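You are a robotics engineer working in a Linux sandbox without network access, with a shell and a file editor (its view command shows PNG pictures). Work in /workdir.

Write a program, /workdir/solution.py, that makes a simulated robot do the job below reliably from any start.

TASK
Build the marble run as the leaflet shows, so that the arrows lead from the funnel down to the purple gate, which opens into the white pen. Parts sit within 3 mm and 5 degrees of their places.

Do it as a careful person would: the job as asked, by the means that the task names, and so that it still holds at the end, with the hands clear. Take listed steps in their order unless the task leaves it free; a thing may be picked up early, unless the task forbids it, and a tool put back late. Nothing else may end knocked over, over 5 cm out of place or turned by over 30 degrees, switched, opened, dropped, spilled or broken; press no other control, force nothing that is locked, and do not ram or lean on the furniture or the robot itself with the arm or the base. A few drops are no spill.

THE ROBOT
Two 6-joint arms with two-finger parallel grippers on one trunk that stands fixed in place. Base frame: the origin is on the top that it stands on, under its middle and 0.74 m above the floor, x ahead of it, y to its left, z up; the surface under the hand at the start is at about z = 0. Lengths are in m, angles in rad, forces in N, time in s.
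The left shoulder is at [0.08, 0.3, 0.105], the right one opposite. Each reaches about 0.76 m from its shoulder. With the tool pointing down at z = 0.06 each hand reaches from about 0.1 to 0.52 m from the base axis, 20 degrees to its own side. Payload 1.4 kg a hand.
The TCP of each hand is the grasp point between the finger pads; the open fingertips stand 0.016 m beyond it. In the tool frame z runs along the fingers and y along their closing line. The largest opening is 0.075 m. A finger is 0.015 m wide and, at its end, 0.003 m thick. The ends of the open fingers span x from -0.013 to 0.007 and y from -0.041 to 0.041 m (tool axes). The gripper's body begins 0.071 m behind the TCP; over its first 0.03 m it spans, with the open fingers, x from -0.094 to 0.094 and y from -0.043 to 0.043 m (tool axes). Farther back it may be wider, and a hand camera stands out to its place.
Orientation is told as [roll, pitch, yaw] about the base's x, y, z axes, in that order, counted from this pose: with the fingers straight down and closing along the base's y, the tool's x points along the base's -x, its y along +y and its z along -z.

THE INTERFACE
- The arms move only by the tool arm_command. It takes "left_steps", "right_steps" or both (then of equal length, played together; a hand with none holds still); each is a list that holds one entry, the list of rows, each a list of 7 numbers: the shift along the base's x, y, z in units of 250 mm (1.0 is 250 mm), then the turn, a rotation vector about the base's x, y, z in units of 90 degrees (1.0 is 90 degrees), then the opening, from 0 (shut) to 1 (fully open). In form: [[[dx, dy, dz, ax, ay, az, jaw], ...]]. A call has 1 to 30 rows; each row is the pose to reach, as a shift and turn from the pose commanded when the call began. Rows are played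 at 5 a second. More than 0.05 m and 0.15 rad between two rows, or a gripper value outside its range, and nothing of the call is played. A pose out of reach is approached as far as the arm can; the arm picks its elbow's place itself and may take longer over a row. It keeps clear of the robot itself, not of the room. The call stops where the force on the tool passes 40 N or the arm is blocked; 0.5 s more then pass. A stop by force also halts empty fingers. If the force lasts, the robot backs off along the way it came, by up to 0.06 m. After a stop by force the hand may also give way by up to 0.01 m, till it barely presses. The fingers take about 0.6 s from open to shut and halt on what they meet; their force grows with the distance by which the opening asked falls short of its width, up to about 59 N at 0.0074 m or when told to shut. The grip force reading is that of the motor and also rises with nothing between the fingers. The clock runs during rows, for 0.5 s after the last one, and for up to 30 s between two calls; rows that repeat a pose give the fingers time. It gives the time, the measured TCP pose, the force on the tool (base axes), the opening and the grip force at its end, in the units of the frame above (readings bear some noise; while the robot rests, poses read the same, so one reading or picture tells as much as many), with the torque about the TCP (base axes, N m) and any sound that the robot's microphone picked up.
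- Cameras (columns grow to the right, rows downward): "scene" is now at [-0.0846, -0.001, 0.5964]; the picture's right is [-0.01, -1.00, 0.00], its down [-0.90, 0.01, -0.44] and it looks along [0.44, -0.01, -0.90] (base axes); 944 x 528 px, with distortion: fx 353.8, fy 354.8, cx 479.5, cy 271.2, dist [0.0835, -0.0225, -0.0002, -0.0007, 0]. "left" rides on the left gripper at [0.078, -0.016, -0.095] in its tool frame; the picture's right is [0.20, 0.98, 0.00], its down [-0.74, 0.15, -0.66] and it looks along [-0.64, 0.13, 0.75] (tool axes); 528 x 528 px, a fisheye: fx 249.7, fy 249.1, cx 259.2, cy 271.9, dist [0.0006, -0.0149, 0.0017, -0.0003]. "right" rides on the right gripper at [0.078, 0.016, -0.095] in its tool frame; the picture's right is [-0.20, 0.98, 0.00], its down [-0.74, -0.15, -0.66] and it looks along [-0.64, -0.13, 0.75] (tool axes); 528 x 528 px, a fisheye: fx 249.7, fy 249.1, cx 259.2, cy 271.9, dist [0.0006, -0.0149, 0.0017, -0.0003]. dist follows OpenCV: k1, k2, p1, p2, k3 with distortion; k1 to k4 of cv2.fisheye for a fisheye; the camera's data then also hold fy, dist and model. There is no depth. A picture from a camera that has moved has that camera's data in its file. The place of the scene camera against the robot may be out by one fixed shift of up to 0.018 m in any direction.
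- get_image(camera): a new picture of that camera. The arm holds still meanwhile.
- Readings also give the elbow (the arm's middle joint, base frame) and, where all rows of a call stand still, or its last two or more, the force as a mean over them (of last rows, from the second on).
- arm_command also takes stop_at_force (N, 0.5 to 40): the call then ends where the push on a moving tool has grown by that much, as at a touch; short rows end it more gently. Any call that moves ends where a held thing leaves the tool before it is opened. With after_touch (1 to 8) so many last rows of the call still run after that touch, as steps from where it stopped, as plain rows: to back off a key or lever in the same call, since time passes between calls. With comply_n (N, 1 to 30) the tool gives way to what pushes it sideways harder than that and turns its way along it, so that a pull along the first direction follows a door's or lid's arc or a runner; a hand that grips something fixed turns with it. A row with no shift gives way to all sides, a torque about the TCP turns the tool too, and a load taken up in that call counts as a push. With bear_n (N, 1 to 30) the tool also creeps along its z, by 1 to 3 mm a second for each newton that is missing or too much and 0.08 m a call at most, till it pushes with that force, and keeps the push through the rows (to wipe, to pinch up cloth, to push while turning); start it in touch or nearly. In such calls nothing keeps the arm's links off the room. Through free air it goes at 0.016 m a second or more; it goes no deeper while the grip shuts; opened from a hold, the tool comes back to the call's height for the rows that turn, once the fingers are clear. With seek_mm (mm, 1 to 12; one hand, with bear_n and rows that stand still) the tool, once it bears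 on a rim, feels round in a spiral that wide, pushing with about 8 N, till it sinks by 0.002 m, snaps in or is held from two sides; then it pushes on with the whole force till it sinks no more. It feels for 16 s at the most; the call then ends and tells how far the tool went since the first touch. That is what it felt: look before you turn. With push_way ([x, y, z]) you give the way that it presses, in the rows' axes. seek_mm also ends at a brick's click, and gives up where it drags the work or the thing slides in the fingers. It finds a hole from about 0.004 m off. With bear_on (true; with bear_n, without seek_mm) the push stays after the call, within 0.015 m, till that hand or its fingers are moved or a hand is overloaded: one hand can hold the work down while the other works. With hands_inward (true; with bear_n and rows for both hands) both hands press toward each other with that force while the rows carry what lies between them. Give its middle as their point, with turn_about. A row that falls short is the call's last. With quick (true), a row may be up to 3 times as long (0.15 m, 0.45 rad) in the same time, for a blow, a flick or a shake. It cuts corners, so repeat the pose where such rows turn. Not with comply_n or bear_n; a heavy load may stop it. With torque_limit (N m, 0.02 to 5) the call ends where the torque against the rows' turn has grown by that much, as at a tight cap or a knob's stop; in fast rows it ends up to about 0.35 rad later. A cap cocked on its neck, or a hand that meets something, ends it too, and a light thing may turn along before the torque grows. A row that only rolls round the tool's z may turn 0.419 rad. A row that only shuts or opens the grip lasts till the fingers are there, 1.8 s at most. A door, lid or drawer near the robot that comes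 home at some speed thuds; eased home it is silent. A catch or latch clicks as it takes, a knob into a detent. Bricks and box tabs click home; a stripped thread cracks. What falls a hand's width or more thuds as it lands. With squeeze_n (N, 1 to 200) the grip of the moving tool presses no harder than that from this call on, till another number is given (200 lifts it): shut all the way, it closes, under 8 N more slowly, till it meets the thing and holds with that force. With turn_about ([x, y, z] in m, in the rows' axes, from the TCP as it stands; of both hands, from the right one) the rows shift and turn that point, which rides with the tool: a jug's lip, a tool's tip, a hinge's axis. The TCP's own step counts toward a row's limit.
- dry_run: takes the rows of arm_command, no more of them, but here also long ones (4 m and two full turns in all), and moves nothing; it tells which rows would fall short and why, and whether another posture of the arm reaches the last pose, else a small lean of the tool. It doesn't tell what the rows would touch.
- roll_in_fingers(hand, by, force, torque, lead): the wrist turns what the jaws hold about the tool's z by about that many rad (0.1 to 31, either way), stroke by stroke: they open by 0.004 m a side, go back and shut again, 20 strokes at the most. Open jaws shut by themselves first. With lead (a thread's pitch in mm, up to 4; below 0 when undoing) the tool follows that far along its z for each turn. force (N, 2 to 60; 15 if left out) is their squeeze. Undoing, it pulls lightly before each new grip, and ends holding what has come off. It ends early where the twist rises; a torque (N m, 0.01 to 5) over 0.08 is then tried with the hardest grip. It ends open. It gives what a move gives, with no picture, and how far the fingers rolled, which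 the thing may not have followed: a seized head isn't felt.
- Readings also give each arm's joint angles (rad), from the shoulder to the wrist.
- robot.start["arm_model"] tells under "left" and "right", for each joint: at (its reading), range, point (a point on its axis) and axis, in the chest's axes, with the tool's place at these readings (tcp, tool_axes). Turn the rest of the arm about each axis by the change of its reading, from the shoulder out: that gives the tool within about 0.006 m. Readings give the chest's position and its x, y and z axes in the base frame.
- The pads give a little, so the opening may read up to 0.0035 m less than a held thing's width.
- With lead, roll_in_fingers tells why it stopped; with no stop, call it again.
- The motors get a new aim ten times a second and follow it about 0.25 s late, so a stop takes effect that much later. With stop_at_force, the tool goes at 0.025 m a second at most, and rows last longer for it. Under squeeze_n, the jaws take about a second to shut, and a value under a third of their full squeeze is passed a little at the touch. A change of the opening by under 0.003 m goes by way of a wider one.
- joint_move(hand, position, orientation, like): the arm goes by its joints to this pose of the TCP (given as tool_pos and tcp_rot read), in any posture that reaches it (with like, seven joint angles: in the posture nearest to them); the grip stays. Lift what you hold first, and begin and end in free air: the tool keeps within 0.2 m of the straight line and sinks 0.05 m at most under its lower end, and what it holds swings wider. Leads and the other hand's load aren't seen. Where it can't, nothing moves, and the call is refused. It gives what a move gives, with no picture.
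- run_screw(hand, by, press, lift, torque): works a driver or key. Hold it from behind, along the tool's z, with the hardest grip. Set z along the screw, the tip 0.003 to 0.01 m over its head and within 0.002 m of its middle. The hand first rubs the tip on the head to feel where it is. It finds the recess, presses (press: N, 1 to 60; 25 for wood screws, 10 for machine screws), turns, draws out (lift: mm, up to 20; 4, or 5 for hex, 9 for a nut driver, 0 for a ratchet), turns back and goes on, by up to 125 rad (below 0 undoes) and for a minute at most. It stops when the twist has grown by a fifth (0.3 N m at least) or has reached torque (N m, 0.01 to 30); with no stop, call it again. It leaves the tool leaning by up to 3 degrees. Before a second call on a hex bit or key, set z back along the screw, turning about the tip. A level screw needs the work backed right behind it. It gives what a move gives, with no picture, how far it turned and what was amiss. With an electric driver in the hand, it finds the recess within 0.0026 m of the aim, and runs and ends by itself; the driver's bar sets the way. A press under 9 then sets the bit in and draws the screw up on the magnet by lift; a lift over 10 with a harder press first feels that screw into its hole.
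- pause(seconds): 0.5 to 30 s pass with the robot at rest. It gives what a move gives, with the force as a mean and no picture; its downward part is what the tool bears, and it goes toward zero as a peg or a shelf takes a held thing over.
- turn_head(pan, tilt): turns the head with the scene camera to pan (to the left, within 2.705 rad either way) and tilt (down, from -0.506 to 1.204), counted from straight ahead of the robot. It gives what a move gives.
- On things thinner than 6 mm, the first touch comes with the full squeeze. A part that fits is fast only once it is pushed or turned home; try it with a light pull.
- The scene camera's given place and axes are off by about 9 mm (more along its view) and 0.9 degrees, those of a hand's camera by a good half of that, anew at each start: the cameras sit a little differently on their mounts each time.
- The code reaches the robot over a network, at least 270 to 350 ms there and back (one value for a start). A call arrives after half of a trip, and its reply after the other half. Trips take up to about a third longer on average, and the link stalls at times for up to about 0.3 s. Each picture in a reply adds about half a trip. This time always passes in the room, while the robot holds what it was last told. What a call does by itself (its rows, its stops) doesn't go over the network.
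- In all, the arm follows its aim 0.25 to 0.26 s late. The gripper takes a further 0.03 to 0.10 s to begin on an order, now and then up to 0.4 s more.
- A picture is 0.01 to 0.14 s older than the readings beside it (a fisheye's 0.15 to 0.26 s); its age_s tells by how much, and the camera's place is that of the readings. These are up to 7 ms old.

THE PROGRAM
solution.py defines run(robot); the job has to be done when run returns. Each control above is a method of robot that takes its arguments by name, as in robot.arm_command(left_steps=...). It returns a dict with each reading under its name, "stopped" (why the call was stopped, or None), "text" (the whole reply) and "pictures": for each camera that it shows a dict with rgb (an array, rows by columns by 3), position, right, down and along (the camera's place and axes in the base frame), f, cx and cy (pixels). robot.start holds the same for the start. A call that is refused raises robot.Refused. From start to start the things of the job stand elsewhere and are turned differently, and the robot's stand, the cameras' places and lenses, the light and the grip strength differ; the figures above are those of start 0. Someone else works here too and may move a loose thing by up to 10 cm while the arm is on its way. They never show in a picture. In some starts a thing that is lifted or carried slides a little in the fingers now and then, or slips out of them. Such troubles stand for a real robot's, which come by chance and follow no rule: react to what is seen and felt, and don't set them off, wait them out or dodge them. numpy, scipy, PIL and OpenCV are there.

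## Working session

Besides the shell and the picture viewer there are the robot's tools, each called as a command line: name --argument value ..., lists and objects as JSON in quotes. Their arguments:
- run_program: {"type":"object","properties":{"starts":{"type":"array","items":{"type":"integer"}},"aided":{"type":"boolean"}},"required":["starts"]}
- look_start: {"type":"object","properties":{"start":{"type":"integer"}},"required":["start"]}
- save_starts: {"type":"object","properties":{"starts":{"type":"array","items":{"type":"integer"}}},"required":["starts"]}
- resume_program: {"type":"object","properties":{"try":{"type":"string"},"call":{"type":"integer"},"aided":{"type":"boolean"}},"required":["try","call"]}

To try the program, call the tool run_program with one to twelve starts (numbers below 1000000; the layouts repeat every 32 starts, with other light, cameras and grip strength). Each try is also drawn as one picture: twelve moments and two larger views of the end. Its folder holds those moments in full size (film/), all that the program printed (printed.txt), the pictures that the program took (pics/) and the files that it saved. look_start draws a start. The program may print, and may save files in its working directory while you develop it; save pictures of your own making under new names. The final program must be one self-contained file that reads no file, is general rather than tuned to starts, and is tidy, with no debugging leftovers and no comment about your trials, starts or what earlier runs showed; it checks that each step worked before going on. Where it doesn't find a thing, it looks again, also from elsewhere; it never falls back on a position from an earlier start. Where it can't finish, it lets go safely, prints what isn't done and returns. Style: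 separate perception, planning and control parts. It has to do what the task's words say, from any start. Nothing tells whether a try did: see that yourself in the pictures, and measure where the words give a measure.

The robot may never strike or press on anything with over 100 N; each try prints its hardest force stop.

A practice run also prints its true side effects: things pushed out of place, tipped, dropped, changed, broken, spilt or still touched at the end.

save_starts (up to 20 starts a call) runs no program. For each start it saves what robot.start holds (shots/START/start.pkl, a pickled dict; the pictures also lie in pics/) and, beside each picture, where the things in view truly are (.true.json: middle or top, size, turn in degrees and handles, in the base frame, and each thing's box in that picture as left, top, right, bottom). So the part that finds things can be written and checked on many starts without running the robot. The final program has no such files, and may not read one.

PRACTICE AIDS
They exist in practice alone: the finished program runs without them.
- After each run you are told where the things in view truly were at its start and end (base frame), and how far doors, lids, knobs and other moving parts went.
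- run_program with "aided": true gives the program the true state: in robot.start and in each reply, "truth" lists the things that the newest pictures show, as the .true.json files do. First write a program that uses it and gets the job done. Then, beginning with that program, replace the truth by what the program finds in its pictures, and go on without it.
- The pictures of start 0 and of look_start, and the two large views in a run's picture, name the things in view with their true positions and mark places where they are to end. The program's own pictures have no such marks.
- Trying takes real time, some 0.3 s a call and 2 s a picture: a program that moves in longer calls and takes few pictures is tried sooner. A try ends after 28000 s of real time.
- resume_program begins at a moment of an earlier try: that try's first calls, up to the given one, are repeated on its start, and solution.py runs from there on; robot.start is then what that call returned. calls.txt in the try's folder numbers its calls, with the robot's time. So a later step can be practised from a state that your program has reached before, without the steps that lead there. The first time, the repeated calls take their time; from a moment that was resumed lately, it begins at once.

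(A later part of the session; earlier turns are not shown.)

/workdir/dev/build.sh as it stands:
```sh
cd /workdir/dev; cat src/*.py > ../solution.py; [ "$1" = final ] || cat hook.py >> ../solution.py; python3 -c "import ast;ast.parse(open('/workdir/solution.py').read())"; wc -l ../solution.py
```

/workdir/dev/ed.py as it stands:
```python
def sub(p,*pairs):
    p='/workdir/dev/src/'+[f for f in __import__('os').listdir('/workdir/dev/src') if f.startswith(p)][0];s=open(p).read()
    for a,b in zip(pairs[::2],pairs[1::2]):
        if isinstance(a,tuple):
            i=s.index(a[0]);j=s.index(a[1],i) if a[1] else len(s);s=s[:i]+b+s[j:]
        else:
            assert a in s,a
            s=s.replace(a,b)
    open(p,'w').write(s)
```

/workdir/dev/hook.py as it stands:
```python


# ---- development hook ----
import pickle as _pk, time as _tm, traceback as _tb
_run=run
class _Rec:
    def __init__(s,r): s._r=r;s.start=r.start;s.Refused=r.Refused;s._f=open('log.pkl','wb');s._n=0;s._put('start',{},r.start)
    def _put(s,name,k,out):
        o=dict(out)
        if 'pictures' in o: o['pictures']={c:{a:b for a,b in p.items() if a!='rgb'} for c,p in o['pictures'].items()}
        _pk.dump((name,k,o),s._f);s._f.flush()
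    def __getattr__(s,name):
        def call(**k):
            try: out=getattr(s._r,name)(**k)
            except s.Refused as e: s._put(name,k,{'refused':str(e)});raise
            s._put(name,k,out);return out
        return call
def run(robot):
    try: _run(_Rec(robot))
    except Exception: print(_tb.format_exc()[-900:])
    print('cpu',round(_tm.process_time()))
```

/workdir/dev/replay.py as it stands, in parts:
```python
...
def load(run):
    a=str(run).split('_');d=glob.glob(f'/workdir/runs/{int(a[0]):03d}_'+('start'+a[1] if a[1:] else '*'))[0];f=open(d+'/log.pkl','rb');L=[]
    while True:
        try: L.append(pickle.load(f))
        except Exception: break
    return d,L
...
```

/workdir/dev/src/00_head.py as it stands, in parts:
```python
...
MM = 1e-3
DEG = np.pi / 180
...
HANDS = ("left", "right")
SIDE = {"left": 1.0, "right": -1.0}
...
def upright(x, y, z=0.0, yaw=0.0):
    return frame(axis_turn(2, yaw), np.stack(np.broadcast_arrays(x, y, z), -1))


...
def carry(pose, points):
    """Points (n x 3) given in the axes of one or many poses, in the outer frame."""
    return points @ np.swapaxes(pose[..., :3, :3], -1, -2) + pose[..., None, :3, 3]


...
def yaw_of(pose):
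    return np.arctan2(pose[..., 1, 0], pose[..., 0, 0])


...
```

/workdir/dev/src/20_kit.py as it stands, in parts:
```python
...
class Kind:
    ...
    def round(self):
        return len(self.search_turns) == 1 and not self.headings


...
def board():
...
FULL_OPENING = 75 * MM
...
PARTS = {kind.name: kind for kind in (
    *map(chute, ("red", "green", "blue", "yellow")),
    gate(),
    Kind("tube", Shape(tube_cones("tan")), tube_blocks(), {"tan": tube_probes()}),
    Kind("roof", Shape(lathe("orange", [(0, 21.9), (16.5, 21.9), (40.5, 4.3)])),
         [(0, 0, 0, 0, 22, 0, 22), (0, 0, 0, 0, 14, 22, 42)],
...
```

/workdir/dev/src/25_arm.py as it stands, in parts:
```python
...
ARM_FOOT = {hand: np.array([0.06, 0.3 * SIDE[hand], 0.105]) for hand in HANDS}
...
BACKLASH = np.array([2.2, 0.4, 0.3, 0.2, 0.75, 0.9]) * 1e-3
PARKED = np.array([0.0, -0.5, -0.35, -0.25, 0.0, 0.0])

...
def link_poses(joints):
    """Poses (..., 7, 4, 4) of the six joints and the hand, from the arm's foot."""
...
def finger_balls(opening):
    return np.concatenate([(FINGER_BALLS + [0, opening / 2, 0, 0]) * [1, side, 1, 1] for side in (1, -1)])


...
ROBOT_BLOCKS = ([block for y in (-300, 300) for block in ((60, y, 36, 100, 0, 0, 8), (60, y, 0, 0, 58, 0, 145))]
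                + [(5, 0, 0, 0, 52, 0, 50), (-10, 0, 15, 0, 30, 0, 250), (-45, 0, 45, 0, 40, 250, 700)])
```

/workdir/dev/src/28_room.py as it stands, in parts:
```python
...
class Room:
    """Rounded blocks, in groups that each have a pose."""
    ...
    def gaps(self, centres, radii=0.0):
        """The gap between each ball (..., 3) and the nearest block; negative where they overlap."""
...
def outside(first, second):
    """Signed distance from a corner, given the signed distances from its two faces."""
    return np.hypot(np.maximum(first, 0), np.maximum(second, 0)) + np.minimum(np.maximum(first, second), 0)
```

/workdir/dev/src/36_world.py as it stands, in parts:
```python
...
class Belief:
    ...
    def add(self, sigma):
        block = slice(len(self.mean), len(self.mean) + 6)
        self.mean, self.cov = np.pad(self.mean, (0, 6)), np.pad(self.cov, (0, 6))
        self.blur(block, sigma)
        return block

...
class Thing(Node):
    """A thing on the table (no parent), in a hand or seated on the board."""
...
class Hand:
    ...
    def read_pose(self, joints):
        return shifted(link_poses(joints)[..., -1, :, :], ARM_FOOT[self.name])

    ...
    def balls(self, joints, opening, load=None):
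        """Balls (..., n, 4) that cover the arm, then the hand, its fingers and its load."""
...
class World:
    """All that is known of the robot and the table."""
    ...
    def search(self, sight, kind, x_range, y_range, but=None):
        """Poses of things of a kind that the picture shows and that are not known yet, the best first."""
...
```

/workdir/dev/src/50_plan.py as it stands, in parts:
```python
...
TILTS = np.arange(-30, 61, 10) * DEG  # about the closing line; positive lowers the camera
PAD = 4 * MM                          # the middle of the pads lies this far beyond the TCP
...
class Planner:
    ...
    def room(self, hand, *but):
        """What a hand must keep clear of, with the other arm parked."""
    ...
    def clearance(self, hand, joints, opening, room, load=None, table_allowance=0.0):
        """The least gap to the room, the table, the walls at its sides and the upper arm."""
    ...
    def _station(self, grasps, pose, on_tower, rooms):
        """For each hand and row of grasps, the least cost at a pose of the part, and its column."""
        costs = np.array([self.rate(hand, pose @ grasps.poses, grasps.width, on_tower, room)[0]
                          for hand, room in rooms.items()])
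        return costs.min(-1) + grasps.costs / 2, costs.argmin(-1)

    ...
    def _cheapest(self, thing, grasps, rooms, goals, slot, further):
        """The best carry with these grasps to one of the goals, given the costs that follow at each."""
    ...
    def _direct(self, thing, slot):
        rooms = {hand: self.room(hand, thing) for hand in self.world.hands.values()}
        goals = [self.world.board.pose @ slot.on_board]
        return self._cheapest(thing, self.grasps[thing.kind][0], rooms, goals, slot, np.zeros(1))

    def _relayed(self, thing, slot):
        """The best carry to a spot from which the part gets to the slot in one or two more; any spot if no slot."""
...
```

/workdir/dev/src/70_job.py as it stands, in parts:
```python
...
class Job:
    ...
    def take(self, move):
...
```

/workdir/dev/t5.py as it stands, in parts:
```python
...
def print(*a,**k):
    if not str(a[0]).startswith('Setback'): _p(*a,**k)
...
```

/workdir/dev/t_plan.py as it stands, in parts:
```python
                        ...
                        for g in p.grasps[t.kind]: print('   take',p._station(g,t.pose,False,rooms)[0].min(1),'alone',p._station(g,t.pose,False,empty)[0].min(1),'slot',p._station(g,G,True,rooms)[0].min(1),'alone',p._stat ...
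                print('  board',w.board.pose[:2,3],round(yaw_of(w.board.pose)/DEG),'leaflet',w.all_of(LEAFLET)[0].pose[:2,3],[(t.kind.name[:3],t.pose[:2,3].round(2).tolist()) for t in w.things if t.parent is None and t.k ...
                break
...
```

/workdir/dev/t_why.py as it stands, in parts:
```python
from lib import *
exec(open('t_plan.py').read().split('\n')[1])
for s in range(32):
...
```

```bash
cd /workdir/dev; bash build.sh >/dev/null; cat > t_body2.py <<'EOF'
from lib import *
import re
D=pickle.load(open('/workdir/runs/018_start24/body.pkl','rb'))
st=pickle.load(open('/workdir/shots/24/start.pkl','rb'));w=World(st)
def first(t):
    m=re.search(r'row (\d+): ([a-z\' ]+)',t);return (int(m.group(1))-1,m.group(2)) if m else (None,'')
if __name__=='__main__':
  print(Counter((o[0],first(o[2])[1][-16:],min(first(o[2])[0] or 0,10)//5*5) for o in D))
  for pl in((.145,.301),(.157,.32)):
    for h in HANDS: print(pl,h,sorted((round(o[5]/DEG),round(o[4]/DEG),round(o[6]/MM)) for o in D if o[3]==pl and o[0]==h and 'every' in o[2]))
EOF
python3 t_body2.py
```

```text
Counter({('left', "the robot's body", 10): 217, ('left', '', 0): 197, ('left', "the robot's body", 5): 135, ('right', '', 0): 75, ('left', 'joint ', 5): 42, ('right', "the robot's body", 10): 35, ('right', 'et the other arm', 5): 27, ('right', 'et the other arm', 10): 20, ('right', 'joint ', 5): 6, ('left', 'joint ', 10): 1, ('right', "the robot's body", 5): 1})
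(0.145, 0.301) left [(-50, 45, 24), (-50, 60, 24), (-40, 30, 24), (-40, 45, 24), (-40, 60, 24), (-40, 60, 42), (-30, 30, 24), (-30, 30, 42), (-30, 45, 24), (-30, 45, 42), (-30, 60, 24), (-20, 45, 24), (-20, 45, 42), (0, 30, 42)]
(0.145, 0.301) right [(60, 135, 42)]
(0.157, 0.32) left [(-50, 60, 24), (-50, 75, 24), (-50, 285, 24), (-40, 15, 24), (-40, 30, 24), (-40, 45, 24), (-40, 60, 24), (-40, 75, 24), (-40, 75, 42), (-40, 300, 24), (-40, 300, 42), (-30, 30, 24), (-30, 30, 42), (-30, 45, 24), (-30, 45, 42), (-30, 60, 24), (-30, 60, 42), (-30, 75, 24), (-30, 75, 42), (-30, 300, 24), (-20, 45, 24), (-20, 45, 42), (-20, 60, 24), (-20, 60, 42), (-20, 75, 24), (-20, 315, 42), (-10, 45, 24), (-10, 45, 42), (-10, 60, 24), (-10, 60, 42), (0, 45, 24), (0, 45, 42)]
(0.157, 0.32) right [(60, 135, 42)]
```

```bash
cd /workdir/dev; cat > t_body3.py <<'EOF'
from t_body2 import *
from scipy.optimize import minimize
D1=pickle.load(open('/workdir/runs/017_start7/body.pkl','rb'))
rows=[]
for o,op in [(o,.058) for o in D]+[(o,.075) for o in D1]:
    name,qs,t=o[:3];k,why=first(t);h=w.hands[name]
    if k is not None and ('joint' in why or k==0): continue
    ks=[(len(qs)-1,0),(len(qs)-3,0)] if k is None else [(k-1,0),(k,1)]
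    for i,y in ks: rows.append((h.balls(qs[i],op)/MM,y,qs[i],name,why))
B=np.array([r[0] for r in rows]);Y=np.array([r[1] for r in rows]);Q=np.array([r[2] for r in rows])
own=np.array([r[3]=='left' for r in rows])
mast=Room([(ROBOT_BLOCKS[4:],np.eye(4))]).gaps(B[...,:3]*MM,B[...,3]*MM).min(1)>.015
side=np.sign(B[:,19,1]);own=own==(side>0);keep=mast;B,Y,Q,side,own=B[keep],Y[keep],Q[keep],side[keep],own[keep]
X=B[:,5:,0]-60;Yy=B[:,5:,1]-300*side[:,None];Z=B[:,5:,2];R=B[:,5:,3];sw=np.where(own,Q[:,0],0)[:,None]
grp=np.array([0]*9+[1]*4+[2]+([3]*6+[4]*4)*2)
def parts(p):
    r=R+np.r_[0,p[12:16]][grp]
    plate=outside(outside(abs(X)-p[0],abs(Yy)-p[1]),Z-p[2])-p[3]
    cyl=outside(np.hypot(X,Yy)-p[4],Z-p[5])
    u=X*np.cos(sw)+Yy*np.sin(sw);v=Yy*np.cos(sw)-X*np.sin(sw)
    house=outside(np.hypot(u-p[6],v)-p[7],np.maximum(p[8]-Z,Z-p[9]))
    return np.stack([plate-r,cyl-r,house-r],1)
def loss(p):
    g=parts(p).min((1,2));m=np.where(Y==1,-g,g)/1.5
    return np.minimum(np.logaddexp(0,-m),3+.05*np.abs(m)).mean()+1e-4*(p[12:16]**2).sum()
best=None
for p0 in([36,100,10,5,45,60,15,45,60,145,0,0,0,0,0,0],[36,100,50,0,45,60,15,45,60,145,0,0,0,0,0,0],[0,100,10,45,45,60,15,45,60,145,0,0,0,0,0,0]):
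    r=minimize(loss,np.array(p0,float),method='Powell',options=dict(maxfev=2500));g=parts(r.x).min((1,2))
    print(round(r.fun,3),r.x.round(),'miss bad',((g>0)&(Y==1)).sum(),((g>6)&(Y==1)).sum(),'of',Y.sum(),'false',((g<0)&(Y==0)).sum(),((g<-6)&(Y==0)).sum(),'of',(1-Y).sum())
    if best is None or r.fun<best.fun: best=r
P=parts(best.x);g=P.min((1,2))
print(Counter((int(P[i].min(1).argmin()),int(grp[P[i].min(0).argmin()])) for i in np.flatnonzero(Y==1)))
for i in np.flatnonzero((g>10)&(Y==1))[:14]: print(own[i],g[i].round(),Q[i],B[i,19,:3].round(),B[i,18,:3].round())
EOF
python3 t_body3.py
```

```text
0.4 [ 32. 105.  48.   7.   7.  60.  25.  43.  88. 121.   0.   0.  -3.  -8.   4.   7.] miss bad 130 30 of 414 false 108 12 of 977
0.388 [ 38. 113.  52.  -1.  19.  60.  21.  47.  88. 122.   0.   0.  -3.  -8.   5.   8.] miss bad 114 30 of 414 false 100 16 of 977
0.402 [  5.  76.  38.  39.  18.  60.  24.  45.  72. 128.   0.   0.  -4.  -9.   3.   5.] miss bad 133 31 of 414 false 96 13 of 977
Counter({(2, 4): 207, (0, 3): 159, (2, 3): 30, (0, 4): 14, (2, 0): 2, (2, 2): 2})
True 28.0 [-1.93 -0.79  0.8  -0.07  0.35 -1.74] [108. 143. 123.] [165. 167. 261.]
True 21.0 [-1.44  0.28  0.49 -0.25  0.07 -0.11] [127. 160.  35.] [ 78. 173. 177.]
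True 40.0 [-1.62 -0.63  0.67 -0.09  0.17 -1.79] [123. 134. 125.] [194. 166. 254.]
True 23.0 [-2.18 -0.27  0.76 -0.17  0.42 -0.89] [ 92. 129.  95.] [106. 178. 237.]
True 16.0 [-0.52 -0.51  0.98 -0.47  0.    1.84] [135. 194.  25.] [161. 102. 141.]
True 13.0 [-1.36 -0.66  0.85 -0.23  0.17 -1.78] [162. 158.  83.] [223. 207. 212.]
True 45.0 [-1.35 -0.66  0.76 -0.18  0.34 -1.81] [192. 159. 123.] [229. 208. 261.]
True 20.0 [-1.98 -0.    0.86 -0.22  0.64 -0.68] [157. 148.  85.] [110. 185. 222.]
True 27.0 [ 2.36  0.01  0.67 -0.14 -0.47  0.65] [ 61. 418.  91.] [ 49. 467. 233.]
True 12.0 [ 1.25 -0.42  0.73 -0.19  0.33  1.92] [ 93. 416.  71.] [210. 465. 152.]
True 16.0 [ 2.09 -0.61  0.79 -0.19 -0.17  1.58] [ 83. 418.  93.] [111. 490. 222.]
True 21.0 [ 2.3  -0.4   0.77 -0.2  -0.31  1.08] [ 66. 414.  91.] [ 90. 470. 229.]
True 17.0 [ 1.78 -0.58  0.81 -0.23  0.    1.89] [ 91. 422.  75.] [137. 506. 191.]
True 49.0 [ 1.52 -0.48  0.56 -0.08  0.    1.63] [116. 416. 125.] [198. 465. 241.]
```

```bash
cd /workdir/dev; cat > /tmp/e3.py <<'EOF'
import sys;sys.path.insert(0,'/workdir/dev')
from ed import sub
sub('25',
('# What stands on the table of the robot itself',None),
'''# What stands on the table of the robot itself, as blocks in the base frame: feet and camera mast.
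ROBOT_BLOCKS = ([block for y in (-300, 300) for block in ((60, y, 36, 100, 0, 0, 8), (60, y, 0, 0, 40, 0, 145))]
                + [(5, 0, 0, 0, 52, 0, 50), (-10, 0, 15, 0, 30, 0, 250), (-45, 0, 45, 0, 40, 250, 700)])


def keep_out(side):
    """Blocks around the arms' feet that the robot keeps a hand out of, going by its readings."""
    return ([(60, y, 36, 104, 5, 0, 55) for y in (-300, 300)]
            + [(60, 300 * side, 0, 0, 72, 84, 126), (82, -300 * side, 0, 0, 55, 84, 126)])


''')
sub('50',"TILTS = np.arange(-30, 61, 10)","TILTS = np.arange(-50, 61, 10)",
"        self.failures = []","        self.keep_out = {name: Room([([block], np.eye(4)) for block in keep_out(SIDE[name])]) for name in HANDS}\n        self.failures = []",
'''        return np.minimum(gaps.min(-1), own.min(-1))''',
'''        fingers = finger_balls(opening)
        barred = self.keep_out[hand.name].gaps(carry(hand.read_pose(joints), fingers[:, :3]), fingers[:, 3])
        return np.minimum.reduce([gaps.min(-1), own.min(-1), barred.min(-1) + 2 * MM])''',
'the walls at its sides and the upper arm.','the walls at its sides, the upper arm and the keep-out.',
"other.balls(PARKED, FULL_OPENING) / MM])","other.balls(PARKED, FULL_OPENING) / MM])\n                room.add([(80, 300 * SIDE[other.name], 0, 0, 45, 60, 250)])")
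EOF
python3 /tmp/e3.py; cat >> t_body3.py <<'EOF'
EOF
python3 - <<'EOF'
from t_body2 import *
p=Planner(w);w.table_y=(-2,2);R=[]
for name,qs,t,*rest in D:
    k,why=first(t)
    if k is not None and (k<10 or 'joint' in why): continue
    h=w.hands[name];R.append((p.clearance(h,qs[-7:],.058,p.room(h),table_allowance=.013).min()/MM,k is None,rest[0]==(.145,.301)))
R=np.array(R)
for lo,hi in((-99,-10),(-10,-4),(-4,2),(2,6),(6,12),(12,99)): m=(R[:,0]>lo)&(R[:,0]<=hi);print(lo,hi,m.sum(),'ok',R[m,1].sum(),'| 24:',(m&(R[:,2]>0)).sum(),R[m&(R[:,2]>0),1].sum())
for q in([0,-.5,-.35,-.25,0,0],[0,-.6,-.75,-.25,0,0],[0,-.7,-.6,-.3,0,0],[0,-.9,-.3,-.25,0,0],[0,-.7,-.9,-.2,0,0]): print(q,(link_poses(np.array(q))[[2,3,4,6],:3,3]+ARM_FOOT['left'])[:,[0,2]].round(2).tolist())
EOF
```

```text
-99 -10 41 ok 3.0 | 24: 6 0.0
-10 -4 101 ok 8.0 | 24: 7 1.0
-4 2 125 ok 39.0 | 24: 7 4.0
2 6 98 ok 60.0 | 24: 7 3.0
6 12 66 ok 52.0 | 24: 7 7.0
12 99 113 ok 110.0 | 24: 0 0.0
[0, -0.5, -0.35, -0.25, 0, 0] [[-0.05, 0.34], [0.07, 0.56], [0.14, 0.53], [0.26, 0.41]]
[0, -0.6, -0.75, -0.25, 0, 0] [[-0.07, 0.32], [-0.07, 0.58], [0.0, 0.58], [0.17, 0.54]]
[0, -0.7, -0.6, -0.3, 0, 0] [[-0.09, 0.31], [-0.08, 0.56], [-0.01, 0.56], [0.16, 0.52]]
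[0, -0.9, -0.3, -0.25, 0, 0] [[-0.13, 0.27], [-0.09, 0.52], [-0.02, 0.51], [0.14, 0.45]]
[0, -0.7, -0.9, -0.2, 0, 0] [[-0.09, 0.31], [-0.16, 0.55], [-0.09, 0.57], [0.09, 0.56]]
```

```bash
cd /workdir/dev; python3 - <<'EOF'
from ed import sub
sub('25',"PARKED = np.array([0.0, -0.5, -0.35, -0.25, 0.0, 0.0])","PARKED = np.array([0.0, -0.35, -0.65, -0.75, 0.0, 0.0])")
s=open('t_plan.py').read()
s=s.replace("                print('  board'","""                        g=p.grasps[t.kind][0];c=p._station(g,G,True,rooms)[0];c2=p._station(g,G,True,empty)[0]
                        for k2 in range(2): print('   rows',k2,[(round(np.arctan2(P[2,0],P[2,2])/DEG),round(yaw_of(P)/DEG),round(carry(P,np.array([[0,0,-PAD]]))[0,0]/MM),x.round(1)) for P,x in zip(g.poses[:,0],c[k2]) if np.isfinite(x)])
                print('  board'""")
s=s.replace("    p=Planner(w);","    if s==24: w.things.append(Thing(w.belief,PARTS['tube'],upright(.138,-.374),w.cameras['left']))\n    p=Planner(w);")
open('t_plan.py','w').write(s)
EOF
(python3 t_plan.py -w 15 23 > /tmp/p1.txt & python3 t_plan.py -w 20 24 > /tmp/p2.txt; wait); cat /tmp/p1.txt /tmp/p2.txt | sed 's/np.float64//g' | cut -c1-320
```

```text
15 red chute on B-C in storey 5 at [0.37 0.35] 166 goal [0.34 0.19 0.17] 58 table (-0.55, 0.78)
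   take [0.02  inf] alone [0.02  inf] slot [inf 0.6] alone [inf 0.6]
   take [1.51  inf] alone [1.51  inf] slot [2.   1.78] alone [2.   1.78]
   rows 0 []
   rows 1 [(50, 0, 0, (0.6))]
  board [0.37 0.19] 178 leaflet [0.51 0.12] [('red', [0.37, 0.36]), ('fun', [0.42, -0.25]), ('roo', [0.3, 0.68]), ('roo', [0.51, -0.27])]
15 gaL10 tuL0 tuL10 tuL20 blR40 grL30 tuL10 tuR40 yeL30w10 tuR10> tuL30 344 23
23 yellow chute on C-A in storey 4 at [ 0.46 -0.41] 93 goal [ 0.42 -0.17  0.13] -61 table (-0.78, 0.55)
   take [ inf 0.15] alone [ inf 0.15] slot [0.85  inf] alone [0.85  inf]
   take [ inf 1.57] alone [ inf 1.57] slot [1.79 1.94] alone [1.79 1.94]
   rows 0 [(50, 0, 0, (0.8))]
   rows 1 []
  board [ 0.38 -0.17] 179 leaflet [ 0.53 -0.13] [('yel', [0.46, -0.41]), ('red', [0.32, 0.15]), ('tub', [0.33, 0.29]), ('fun', [0.32, -0.58]), ('roo', [0.4, -0.0]), ('roo', [0.27, -0.4])]
23 tuR0 tuR10 gaR0(5) tuR20 blR10 tuR30 grL20> grR20 tuR20 302 13
20 funnel on B in storey 6 at [ 0.19 -0.18] 33 goal [0.19 0.33 0.21] 90 table (-0.39, 0.9400000000000001)
   take [0.05 0.22] alone [0.05 0.22] slot [inf inf] alone [inf inf]
   take [1.55 1.83] alone [1.55 1.83] slot [inf inf] alone [inf inf]
   rows 0 []
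   rows 1 []
  board [0.25 0.27] 90 leaflet [0.53 0.28] [('fun', [0.19, -0.18])]
20 gaL0 tuL10 tuL10 tuL20 blR30> blL10 tuL20 grL10>(4) grR40 tuL30w01 yeL-20(5)w01 tuL40 reL0>(9)T reL40w01 roR40w01 roL40(5)w10 589 31
24 tuL10 tuL10 gaR20 tuL20 blR-10> blL20 tuR20 grL30> grR20 yeR30(5)w01 tuL-40(6)w10 reL30w01 tuR-40(9)w11 fuR40 roR40 roL40 525 48
```

```bash
cd /workdir/dev; python3 - <<'EOF'
from ed import sub
sub('20',"(-67.5 * MM, 67.5 * MM), 28 * MM, 18 * MM)","(-67.5 * MM, 67.5 * MM), 28 * MM, 20 * MM)")
sub('50',
'''            rows = [([yaw], tilt, along * MM, abs(along) / 30) for yaw in (0, np.pi) for tilt in TILTS
''','''            rows = [([yaw], tilt, along * MM, abs(along) / 30) for yaw in (0, np.pi) for tilt in (*TILTS, 45 * DEG)
''',
'"""Grasps from any side at the top of a tube, good only for bringing the part nearer."""','"""Grasps from any side at the top of a tube, for parts and slots that are hard to get at."""',
('    def _direct','    def _relayed'),
'''    def _direct(self, thing, slot, makeshift=False):
        rooms = {hand: self.room(hand, thing) for hand in self.world.hands.values()}
        goals, further = [self.world.board.pose @ slot.on_board], np.array([self.MAKESHIFT_COST * makeshift])
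        return self._cheapest(thing, self.grasps[thing.kind][makeshift], rooms, goals, slot, further)

''',
"    PATH_MARGINS =","    MAKESHIFT_COST = 7.0  # of seating a part with a makeshift grasp\n    PATH_MARGINS =",
"            moves += [self._relayed(*pair) for pair in pairs]\n","            moves += [move for pair in pairs for move in (self._relayed(*pair), self._direct(*pair, makeshift=True))]\n")
EOF
bash build.sh; (python3 t_plan.py 15 23 11 > /tmp/p1.txt & python3 t_plan.py 27 8 2 > /tmp/p2.txt; wait); cat /tmp/p1.txt /tmp/p2.txt
```

```text
2067 ../solution.py
15 gaL10 tuL0 tuL10 tuL20 blR40 grL30 tuL10 tuR40 yeL30w10 tuR10> tuL30 reL10>(7) reR45(4)w01 roL40 fuR50 roR10> roL40 559 32
23 tuR0 tuR10 gaR0(5) tuR20 blR10 tuR30 grL30> grR20 tuR20 FAIL:yellow chute on C-A in storey 4 tuL10> tuR30 reL10> reR40 fuR40 roR40 roR40 499 33
11 tuR10 tuR10 gaR-20>(9)w10T gaR0 tuR20 blR10 tuR30 grL30>(7) grR10w01 tuR20 yeR0>(7)T yeR30 tuR50(5) reL10> reR30 fuR40 roR40 roR40 584 30
27 tuR0 tuR10 gaR-20>(7)w10 gaR10 tuR20 blR10>(6)T blR10 tuL30 grR40 tuR30 yeR40>(7)w10 yeL40 reR20w01 tuR40w10 roR40 fuR50 roL0> roR40 558 33
8 tuL10 tuR10 gaR0(4) tuL20 blR30 tuL20 grR30 yeR30 tuL40 reL10>(4) reL40 tuR30>(13)w20T tuL30 fuR40 roL40 roL40 546 35
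2 tuL0 tuL10 gaR0 tuR20 blR10 tuR20 grL20w01 tuR40 yeR10> yeL40 reL30w01 tuL-40(10)w01 fuR40 roL40 roR40 538 21
```

```bash
cd /workdir/dev; python3 - <<'EOF'
from ed import sub
sub('50',"rows = np.argsort(take.min(0))[:40]","rows = np.argsort(take.min(0))[:2000 // len(goals)]")
EOF
bash build.sh; python3 t_plan.py 23
```

```text
2067 ../solution.py
23 tuR0 tuR10 gaR0(5) tuR20 blR10 tuR30 grL30> grR20 tuR20 FAIL:yellow chute on C-A in storey 4 tuL10> tuR30 reL10> reR40 fuR40 roR40 roR40 499 34
```

run_program --starts '[1,4,8,9,11,15,23,24]' --aided true

```text
start 1: the program ran to its end; ended at 894 s after 450 calls; force stops 0; side effects: none; picture: runs/019_start1/film.png
truly, at the start (base frame, m): marble run board middle [0.353, 0.3, 0.016], turned -86.0 degrees; purple gate middle [0.178, 0.181, 0.025], turned 38.0 degrees; blue chute middle [0.406, 0.054, 0.025], turned 92.0 degrees; green chute middle [0.528, 0.584, 0.025], turned 14.0 degrees; yellow chute middle [0.136, -0.115, 0.025], turned -59.0 degrees; red chute middle [0.37, 0.588, 0.025], turned 85.0 degrees; tower tube middle [0.294, 0.655, 0.025], turned -21.0 degrees; tower tube middle [0.248, 0.807, 0.025], turned 8.0 degrees; tower tube middle [0.197, 0.543, 0.025], turned -1.0 degrees; tower tube middle [0.078, 0.506, 0.025], turned 99.0 degrees; tower tube middle [0.283, 0.107, 0.025], turned -177.0 degrees; tower tube middle [0.497, -0.223, 0.025], turned -60.0 degrees; marble funnel middle [0.064, 0.146, 0.021], turned 149.0 degrees; tower roof middle [0.42, 0.721, 0.021], turned -174.0 degrees; tower roof middle [0.569, 0.012, 0.021], turned -34.0 degrees; marble run leaflet middle [0.61, 0.3, 0.133], turned -93.0 degrees
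truly, at the end (base frame, m): marble run board middle [0.353, 0.3, 0.016], turned -86.0 degrees; purple gate middle [0.294, 0.302, 0.046], turned -86.0 degrees; blue chute middle [0.354, 0.276, 0.084], turned 154.0 degrees; green chute middle [0.41, 0.315, 0.122], turned -86.0 degrees; yellow chute middle [0.349, 0.344, 0.16], turned 34.0 degrees; red chute middle [0.354, 0.276, 0.198], turned 154.0 degrees; tower tube middle [0.293, 0.305, 0.122], turned -62.0 degrees; tower tube middle [0.415, 0.247, 0.16], turned -77.0 degrees; tower tube middle [0.405, 0.382, 0.046], turned -41.0 degrees; tower tube middle [0.416, 0.247, 0.046], turned -2.0 degrees; tower tube middle [0.405, 0.382, 0.198], turned 62.0 degrees; marble funnel middle [0.415, 0.247, 0.232], turned -162.0 degrees; tower roof middle [0.405, 0.382, 0.232], turned 145.0 degrees; tower roof middle [0.293, 0.306, 0.232], turned -30.0 degrees
Setback: the tube is not to be seen where it was.
The marble run is built.
cpu 94

start 4: the program ran to its end; ended at 864 s after 431 calls; force stops 0; side effects: none; picture: runs/019_start4/film.png
truly, at the start (base frame, m): marble run board middle [0.331, 0.275, 0.016], turned -85.0 degrees; purple gate middle [0.195, 0.04, 0.025], turned 65.0 degrees; blue chute middle [0.346, 0.001, 0.025], turned 70.0 degrees; green chute middle [0.465, 0.551, 0.025], turned -89.0 degrees; yellow chute middle [0.483, 0.13, 0.025], turned 89.0 degrees; red chute middle [0.377, 0.522, 0.025], turned 89.0 degrees; tower tube middle [0.216, 0.477, 0.025], turned 129.0 degrees; tower tube middle [0.095, 0.644, 0.025], turned -82.0 degrees; tower tube middle [0.371, 0.755, 0.025], turned 134.0 degrees; tower tube middle [0.071, 0.524, 0.025], turned 112.0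 degrees; tower tube middle [0.095, 0.029, 0.025], turned -47.0 degrees; tower tube middle [0.516, -0.228, 0.025], turned -6.0 degrees; marble funnel middle [0.469, -0.032, 0.021], turned -3.0 degrees; tower roof middle [0.252, 0.588, 0.021], turned -68.0 degrees; tower roof middle [0.34, -0.196, 0.021], turned -42.0 degrees; marble run leaflet middle [0.627, 0.275, 0.133], turned -89.0 degrees
truly, at the end (base frame, m): marble run board middle [0.331, 0.275, 0.016], turned -85.0 degrees; purple gate middle [0.272, 0.276, 0.046], turned -85.0 degrees; blue chute middle [0.332, 0.252, 0.084], turned 155.0 degrees; green chute middle [0.387, 0.291, 0.122], turned -85.0 degrees; yellow chute middle [0.325, 0.319, 0.16], turned 35.0 degrees; red chute middle [0.331, 0.252, 0.198], turned 155.0 degrees; tower tube middle [0.381, 0.358, 0.084], turned 90.0 degrees; tower tube middle [0.394, 0.224, 0.046], turned 179.0 degrees; tower tube middle [0.27, 0.28, 0.122], turned 65.0 degrees; tower tube middle [0.381, 0.358, 0.046], turned 43.0 degrees; tower tube middle [0.393, 0.224, 0.16], turned 94.0 degrees; tower tube middle [0.38, 0.358, 0.198], turned 136.0 degrees; marble funnel middle [0.393, 0.224, 0.232], turned 18.0 degrees; tower roof middle [0.27, 0.281, 0.232], turned 163.0 degrees; tower roof middle [0.38, 0.358, 0.232], turned 24.0 degrees
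Setback: the fingers did not get around the roof.
The marble run is built.
cpu 97

start 8: the program ran to its end; ended at 771 s after 397 calls; force stops 0; side effects: none; picture: runs/019_start8/film.png
truly, at the start (base frame, m): marble run board middle [0.347, -0.03, 0.016], turned -90.0 degrees; purple gate middle [0.157, -0.056, 0.025], turned 97.0 degrees; blue chute middle [0.48, -0.492, 0.025], turned -178.0 degrees; green chute middle [0.159, 0.085, 0.025], turned -70.0 degrees; yellow chute middle [0.483, -0.365, 0.025], turned -57.0 degrees; red chute middle [0.445, 0.272, 0.025], turned 15.0 degrees; tower tube middle [0.601, 0.316, 0.025], turned 118.0 degrees; tower tube middle [0.283, 0.168, 0.025], turned 22.0 degrees; tower tube middle [0.365, 0.442, 0.025], turned -36.0 degrees; tower tube middle [0.471, 0.402, 0.025], turned -90.0 degrees; tower tube middle [0.487, -0.05, 0.025], turned 5.0 degrees; tower tube middle [0.097, -0.15, 0.025], turned 48.0 degrees; marble funnel middle [0.333, -0.349, 0.021], turned -33.0 degrees; tower roof middle [0.39, 0.154, 0.021], turned 43.0 degrees; tower roof middle [0.252, -0.245, 0.021], turned -175.0 degrees; marble middle [0.629, -0.38, 0.012], turned -90.0 degrees
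truly, at the end (base frame, m): marble run board middle [0.348, -0.03, 0.016], turned -90.0 degrees; purple gate middle [0.289, -0.023, 0.046], turned -90.0 degrees; blue chute middle [0.347, -0.054, 0.084], turned 150.0 degrees; green chute middle [0.406, -0.019, 0.122], turned -90.0 degrees; yellow chute middle [0.347, 0.014, 0.16], turned 30.0 degrees; red chute middle [0.347, -0.053, 0.198], turned 150.0 degrees; tower tube middle [0.406, -0.087, 0.16], turned 119.0 degrees; tower tube middle [0.406, 0.048, 0.046], turned 22.0 degrees; tower tube middle [0.289, -0.02, 0.122], turned -125.0 degrees; tower tube middle [0.406, 0.048, 0.084], turned -135.0 degrees; tower tube middle [0.406, -0.087, 0.046], turned 22.0 degrees; tower tube middle [0.405, 0.048, 0.198], turned 123.0 degrees; marble funnel middle [0.406, -0.087, 0.232], turned 11.0 degrees; tower roof middle [0.405, 0.048, 0.232], turned 29.0 degrees; tower roof middle [0.289, -0.019, 0.232], turned -161.0 degrees
The marble run is built.
cpu 76

start 9: the program ran to its end; ended at 860 s after 442 calls; force stops 0; side effects: none; picture: runs/019_start9/film.png
truly, at the start (base frame, m): marble run board middle [0.301, 0.179, 0.016], turned 92.0 degrees; purple gate middle [0.209, -0.24, 0.025], turned 169.0 degrees; blue chute middle [0.438, -0.353, 0.025], turned 88.0 degrees; green chute middle [0.518, 0.423, 0.025], turned 127.0 degrees; yellow chute middle [0.258, -0.007, 0.025], turned -2.0 degrees; red chute middle [0.39, 0.47, 0.025], turned 100.0 degrees; tower tube middle [0.456, 0.261, 0.025], turned -93.0 degrees; tower tube middle [0.273, 0.626, 0.025], turned -98.0 degrees; tower tube middle [0.207, 0.343, 0.025], turned 35.0 degrees; tower tube middle [0.092,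 0.454, 0.025], turned -6.0 degrees; tower tube middle [0.43, -0.165, 0.025], turned 122.0 degrees; tower tube middle [0.348, -0.128, 0.025], turned -21.0 degrees; marble funnel middle [0.526, -0.252, 0.021], turned -178.0 degrees; tower roof middle [0.352, 0.666, 0.021], turned -52.0 degrees; tower roof middle [0.281, -0.201, 0.021], turned 101.0 degrees; marble middle [0.629, -0.18, 0.012], turned -90.0 degrees
truly, at the end (base frame, m): marble run board middle [0.301, 0.179, 0.016], turned 92.0 degrees; purple gate middle [0.359, 0.175, 0.046], turned 92.0 degrees; blue chute middle [0.299, 0.203, 0.084], turned -28.0 degrees; green chute middle [0.242, 0.168, 0.122], turned 92.0 degrees; yellow chute middle [0.301, 0.136, 0.16], turned -148.0 degrees; red chute middle [0.298, 0.203, 0.198], turned -28.0 degrees; tower tube middle [0.358, 0.171, 0.122], turned -121.0 degrees; tower tube middle [0.244, 0.1, 0.084], turned 160.0 degrees; tower tube middle [0.243, 0.1, 0.198], turned 55.0 degrees; tower tube middle [0.24, 0.235, 0.046], turned -138.0 degrees; tower tube middle [0.239, 0.235, 0.16], turned 139.0 degrees; tower tube middle [0.244, 0.1, 0.046], turned 11.0 degrees; marble funnel middle [0.239, 0.235, 0.232], turned -114.0 degrees; tower roof middle [0.243, 0.1, 0.232], turned -141.0 degrees; tower roof middle [0.358, 0.171, 0.232], turned 150.0 degrees
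Setback: the blue chute did not stay where it was put.
The blue chute is no longer where it was.
The marble run is built.
cpu 92

start 11: the program ran to its end; ended at 518 s after 233 calls; force stops 0; side effects: none; picture: runs/019_start11/film.png
truly, at the start (base frame, m): marble run board middle [0.333, -0.289, 0.016], turned -78.0 degrees; purple gate middle [0.151, -0.334, 0.025], turned -165.0 degrees; blue chute middle [0.328, -0.536, 0.025], turned 63.0 degrees; green chute middle [0.511, 0.086, 0.025], turned -66.0 degrees; yellow chute middle [0.052, -0.648, 0.025], turned 118.0 degrees; red chute middle [0.336, 0.105, 0.025], turned 24.0 degrees; tower tube middle [0.16, -0.187, 0.025], turned -101.0 degrees; tower tube middle [0.181, -0.111, 0.025], turned 70.0 degrees; tower tube middle [0.419, 0.244, 0.025], turned 62.0 degrees; tower tube middle [0.175, 0.208, 0.025], turned -75.0 degrees; tower tube middle [0.048, -0.46, 0.025], turned 109.0 degrees; tower tube middle [0.458, -0.519, 0.025], turned -8.0 degrees; marble funnel middle [0.46, -0.661, 0.021], turned -164.0 degrees; tower roof middle [0.112, 0.071, 0.021], turned -116.0 degrees; tower roof middle [0.437, -0.788, 0.021], turned -107.0 degrees; marble middle [0.579, -0.63, 0.012], turned -90.0 degrees
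truly, at the end (base frame, m): marble run board middle [0.333, -0.289, 0.016], turned -78.0 degrees; purple gate middle [0.271, -0.289, 0.046], turned 141.0 degrees; blue chute middle [0.328, -0.536, 0.025], turned 63.0 degrees; green chute middle [0.511, 0.086, 0.025], turned -66.0 degrees; yellow chute middle [0.052, -0.648, 0.025], turned 118.0 degrees; red chute middle [0.336, 0.105, 0.025], turned 24.0 degrees; tower tube middle [0.374, -0.202, 0.046], turned -103.0 degrees; tower tube middle [0.402, -0.334, 0.046], turned 7.0 degrees; tower tube middle [0.419, 0.244, 0.025], turned 62.0 degrees; tower tube middle [0.175, 0.208, 0.025], turned -75.0 degrees; tower tube middle [0.048, -0.46, 0.025], turned 109.0 degrees; marble funnel middle [0.46, -0.661, 0.021], turned -164.0 degrees; tower roof middle [0.112, 0.071, 0.021], turned -116.0 degrees; marble run leaflet middle [0.577, -0.26, 0.133], turned -90.0 degrees
Setback: the fingers did not close on the gate.
Setback: the fingers did not close on the gate.
Setback: the fingers did not close on the gate.
Setback: the fingers did not close on the gate.
Setback: the fingers did not close on the gate.
Setback: the fingers did not close on the gate.
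Setback: the fingers did not close on the gate.
Setback: the gate is not turned right.
Not done: gate on C in storey 1, blue chute on B-C in storey 2, tube on A in storey 2, green chute on A-B in storey 3, tube on C in storey 3, yellow chute on C-A in storey 4, tube on B in storey 4, red chute on B-C in storey 5, tube on A in storey 5, roof on A in storey 6, roof on C in storey 6, funnel on B in storey 6
cpu 110

start 15: the program ran to its end; ended at 936 s after 497 calls; force stops 0; side effects: none; picture: runs/019_start15/film.png
truly, at the start (base frame, m): marble run board middle [0.368, 0.189, 0.016], turned 178.0 degrees; purple gate middle [0.139, 0.072, 0.025], turned 94.0 degrees; blue chute middle [0.328, -0.131, 0.025], turned 90.0 degrees; green chute middle [0.449, 0.651, 0.025], turned -116.0 degrees; yellow chute middle [0.46, -0.079, 0.025], turned -91.0 degrees; red chute middle [0.372, 0.355, 0.025], turned 166.0 degrees; tower tube middle [0.183, 0.362, 0.025], turned -69.0 degrees; tower tube middle [0.314, 0.513, 0.025], turned -134.0 degrees; tower tube middle [0.184, 0.255, 0.025], turned 55.0 degrees; tower tube middle [0.154, 0.455, 0.025], turned -35.0 degrees; tower tube middle [0.421, -0.33, 0.025], turned -86.0 degrees; tower tube middle [0.18, -0.096, 0.025], turned -155.0 degrees; marble funnel middle [0.417, -0.254, 0.021], turned -167.0 degrees; tower roof middle [0.297, 0.679, 0.021], turned 62.0 degrees; tower roof middle [0.513, -0.268, 0.021], turned 65.0 degrees; marble run leaflet middle [0.608, 0.124, 0.133], turned -90.0 degrees
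truly, at the end (base frame, m): marble run board middle [0.368, 0.189, 0.016], turned 178.0 degrees; purple gate middle [0.376, 0.247, 0.046], turned 178.0 degrees; blue chute middle [0.344, 0.19, 0.084], turned 58.0 degrees; green chute middle [0.375, 0.13, 0.122], turned 178.0 degrees; yellow chute middle [0.412, 0.187, 0.16], turned -62.0 degrees; red chute middle [0.344, 0.19, 0.198], turned 57.0 degrees; tower tube middle [0.443, 0.127, 0.198], turned 169.0 degrees; tower tube middle [0.308, 0.132, 0.046], turned 148.0 degrees; tower tube middle [0.38, 0.247, 0.122], turned 37.0 degrees; tower tube middle [0.443, 0.127, 0.084], turned -142.0 degrees; tower tube middle [0.308, 0.133, 0.16], turned -74.0 degrees; tower tube middle [0.443, 0.128, 0.046], turned -98.0 degrees; marble funnel middle [0.308, 0.133, 0.232], turned -141.0 degrees; tower roof middle [0.443, 0.127, 0.232], turned -30.0 degrees; tower roof middle [0.381, 0.247, 0.232], turned 169.0 degrees
Setback: the left arm stopped short: stopped in row 7 (left hand): the held thing left the tool; the commanded pose is now the measured one.
Setback: the fingers did not get around the red chute.
Setback: the fingers did not get around the red chute.
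Setback: the fingers did not get around the funnel.
The marble run is built.
cpu 117

start 23: the program ran to its end; ended at 951 s after 481 calls; force stops 0; side effects: none; picture: runs/019_start23/film.png
truly, at the start (base frame, m): marble run board middle [0.38, -0.172, 0.016], turned 179.0 degrees; purple gate middle [0.089, -0.513, 0.025], turned -93.0 degrees; blue chute middle [0.37, -0.391, 0.025], turned 92.0 degrees; green chute middle [0.536, 0.219, 0.025], turned 107.0 degrees; yellow chute middle [0.459, -0.408, 0.025], turned 93.0 degrees; red chute middle [0.319, 0.153, 0.025], turned 151.0 degrees; tower tube middle [0.19, -0.158, 0.025], turned -105.0 degrees; tower tube middle [0.228, -0.016, 0.025], turned 35.0 degrees; tower tube middle [0.134, 0.026, 0.025], turned -74.0 degrees; tower tube middle [0.328, 0.293, 0.025], turned 103.0 degrees; tower tube middle [0.143, -0.422, 0.025], turned 125.0 degrees; tower tube middle [0.519, -0.586, 0.025], turned 176.0 degrees; marble funnel middle [0.316, -0.579, 0.021], turned -110.0 degrees; tower roof middle [0.405, -0.004, 0.021], turned -84.0 degrees; tower roof middle [0.266, -0.402, 0.021], turned 69.0 degrees; marble run leaflet middle [0.624, -0.13, 0.133], turned -90.0 degrees
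truly, at the end (base frame, m): marble run board middle [0.38, -0.171, 0.016], turned 179.0 degrees; purple gate middle [0.388, -0.113, 0.046], turned -180.0 degrees; blue chute middle [0.357, -0.17, 0.084], turned 59.0 degrees; green chute middle [0.389, -0.229, 0.122], turned 178.0 degrees; yellow chute middle [0.424, -0.172, 0.16], turned -62.0 degrees; red chute middle [0.356, -0.17, 0.198], turned 58.0 degrees; tower tube middle [0.456, -0.232, 0.084], turned -108.0 degrees; tower tube middle [0.456, -0.232, 0.046], turned -12.0 degrees; tower tube middle [0.321, -0.228, 0.046], turned -136.0 degrees; tower tube middle [0.456, -0.231, 0.198], turned -33.0 degrees; tower tube middle [0.321, -0.228, 0.16], turned 139.0 degrees; tower tube middle [0.392, -0.112, 0.122], turned -125.0 degrees; marble funnel middle [0.321, -0.227, 0.232], turned -51.0 degrees; tower roof middle [0.392, -0.112, 0.232], turned -73.0 degrees; tower roof middle [0.456, -0.231, 0.232], turned 159.0 degrees
The marble run is built.
cpu 113

start 24: the program ran to its end; ended at 1097 s after 543 calls; force stops 0; side effects: none; picture: runs/019_start24/film.png
truly, at the start (base frame, m): marble run board middle [0.32, -0.03, 0.016], turned 36.0 degrees; purple gate middle [0.471, -0.549, 0.025], turned -57.0 degrees; blue chute middle [0.212, -0.255, 0.025], turned -175.0 degrees; green chute middle [0.575, 0.251, 0.025], turned -7.0 degrees; yellow chute middle [0.42, -0.34, 0.025], turned 98.0 degrees; red chute middle [0.412, 0.259, 0.025], turned 87.0 degrees; tower tube middle [0.332, 0.275, 0.025], turned -134.0 degrees; tower tube middle [0.145, 0.301, 0.025], turned 4.0 degrees; tower tube middle [0.123, 0.125, 0.025], turned -138.0 degrees; tower tube middle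 [0.478, 0.326, 0.025], turned -91.0 degrees; tower tube middle [0.534, -0.464, 0.025], turned -123.0 degrees; marble funnel middle [0.311, -0.387, 0.021], turned -88.0 degrees; tower roof middle [0.293, 0.348, 0.021], turned 164.0 degrees; tower roof middle [0.525, -0.327, 0.021], turned -126.0 degrees; marble middle [0.629, -0.38, 0.012], turned -90.0 degrees; marble dish middle [0.635, -0.39, 0.011], turned -78.0 degrees
truly, at the end (base frame, m): marble run board middle [0.32, -0.03, 0.016], turned 36.0 degrees; purple gate middle [0.349, -0.081, 0.046], turned 37.0 degrees; blue chute middle [0.339, -0.016, 0.084], turned -84.0 degrees; green chute middle [0.277, 0.011, 0.122], turned 37.0 degrees; yellow chute middle [0.285, -0.056, 0.16], turned 156.0 degrees; red chute middle [0.339, -0.016, 0.198], turned -83.0 degrees; tower tube middle [0.331, 0.051, 0.046], turned -173.0 degrees; tower tube middle [0.331, 0.051, 0.16], turned 40.0 degrees; tower tube middle [0.223, -0.029, 0.046], turned -148.0 degrees; tower tube middle [0.347, -0.083, 0.122], turned -115.0 degrees; tower tube middle [0.223, -0.03, 0.084], turned -42.0 degrees; tower tube middle [0.223, -0.029, 0.198], turned -166.0 degrees; marble funnel middle [0.293, -0.382, 0.026], turned -141.0 degrees; tower roof middle [0.347, -0.083, 0.232], turned 78.0 degrees; tower roof middle [0.223, -0.029, 0.232], turned -76.0 degrees
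The funnel is no longer where it was.
Setback: the funnel is not to be seen where it was.
Setback: no way to go on with the funnel on B in storey 6.
Setback: no way to go on with the funnel on B in storey 6.
The funnel is no longer where it was.
Setback: the funnel is not to be seen where it was.
Setback: no way to go on with the funnel on B in storey 6.
Setback: no way to go on with the funnel on B in storey 6.
Setback: no way to go on with the funnel on B in storey 6.
Setback: no way to go on with the funnel on B in storey 6.
Not done: funnel on B in storey 6
cpu 185
```

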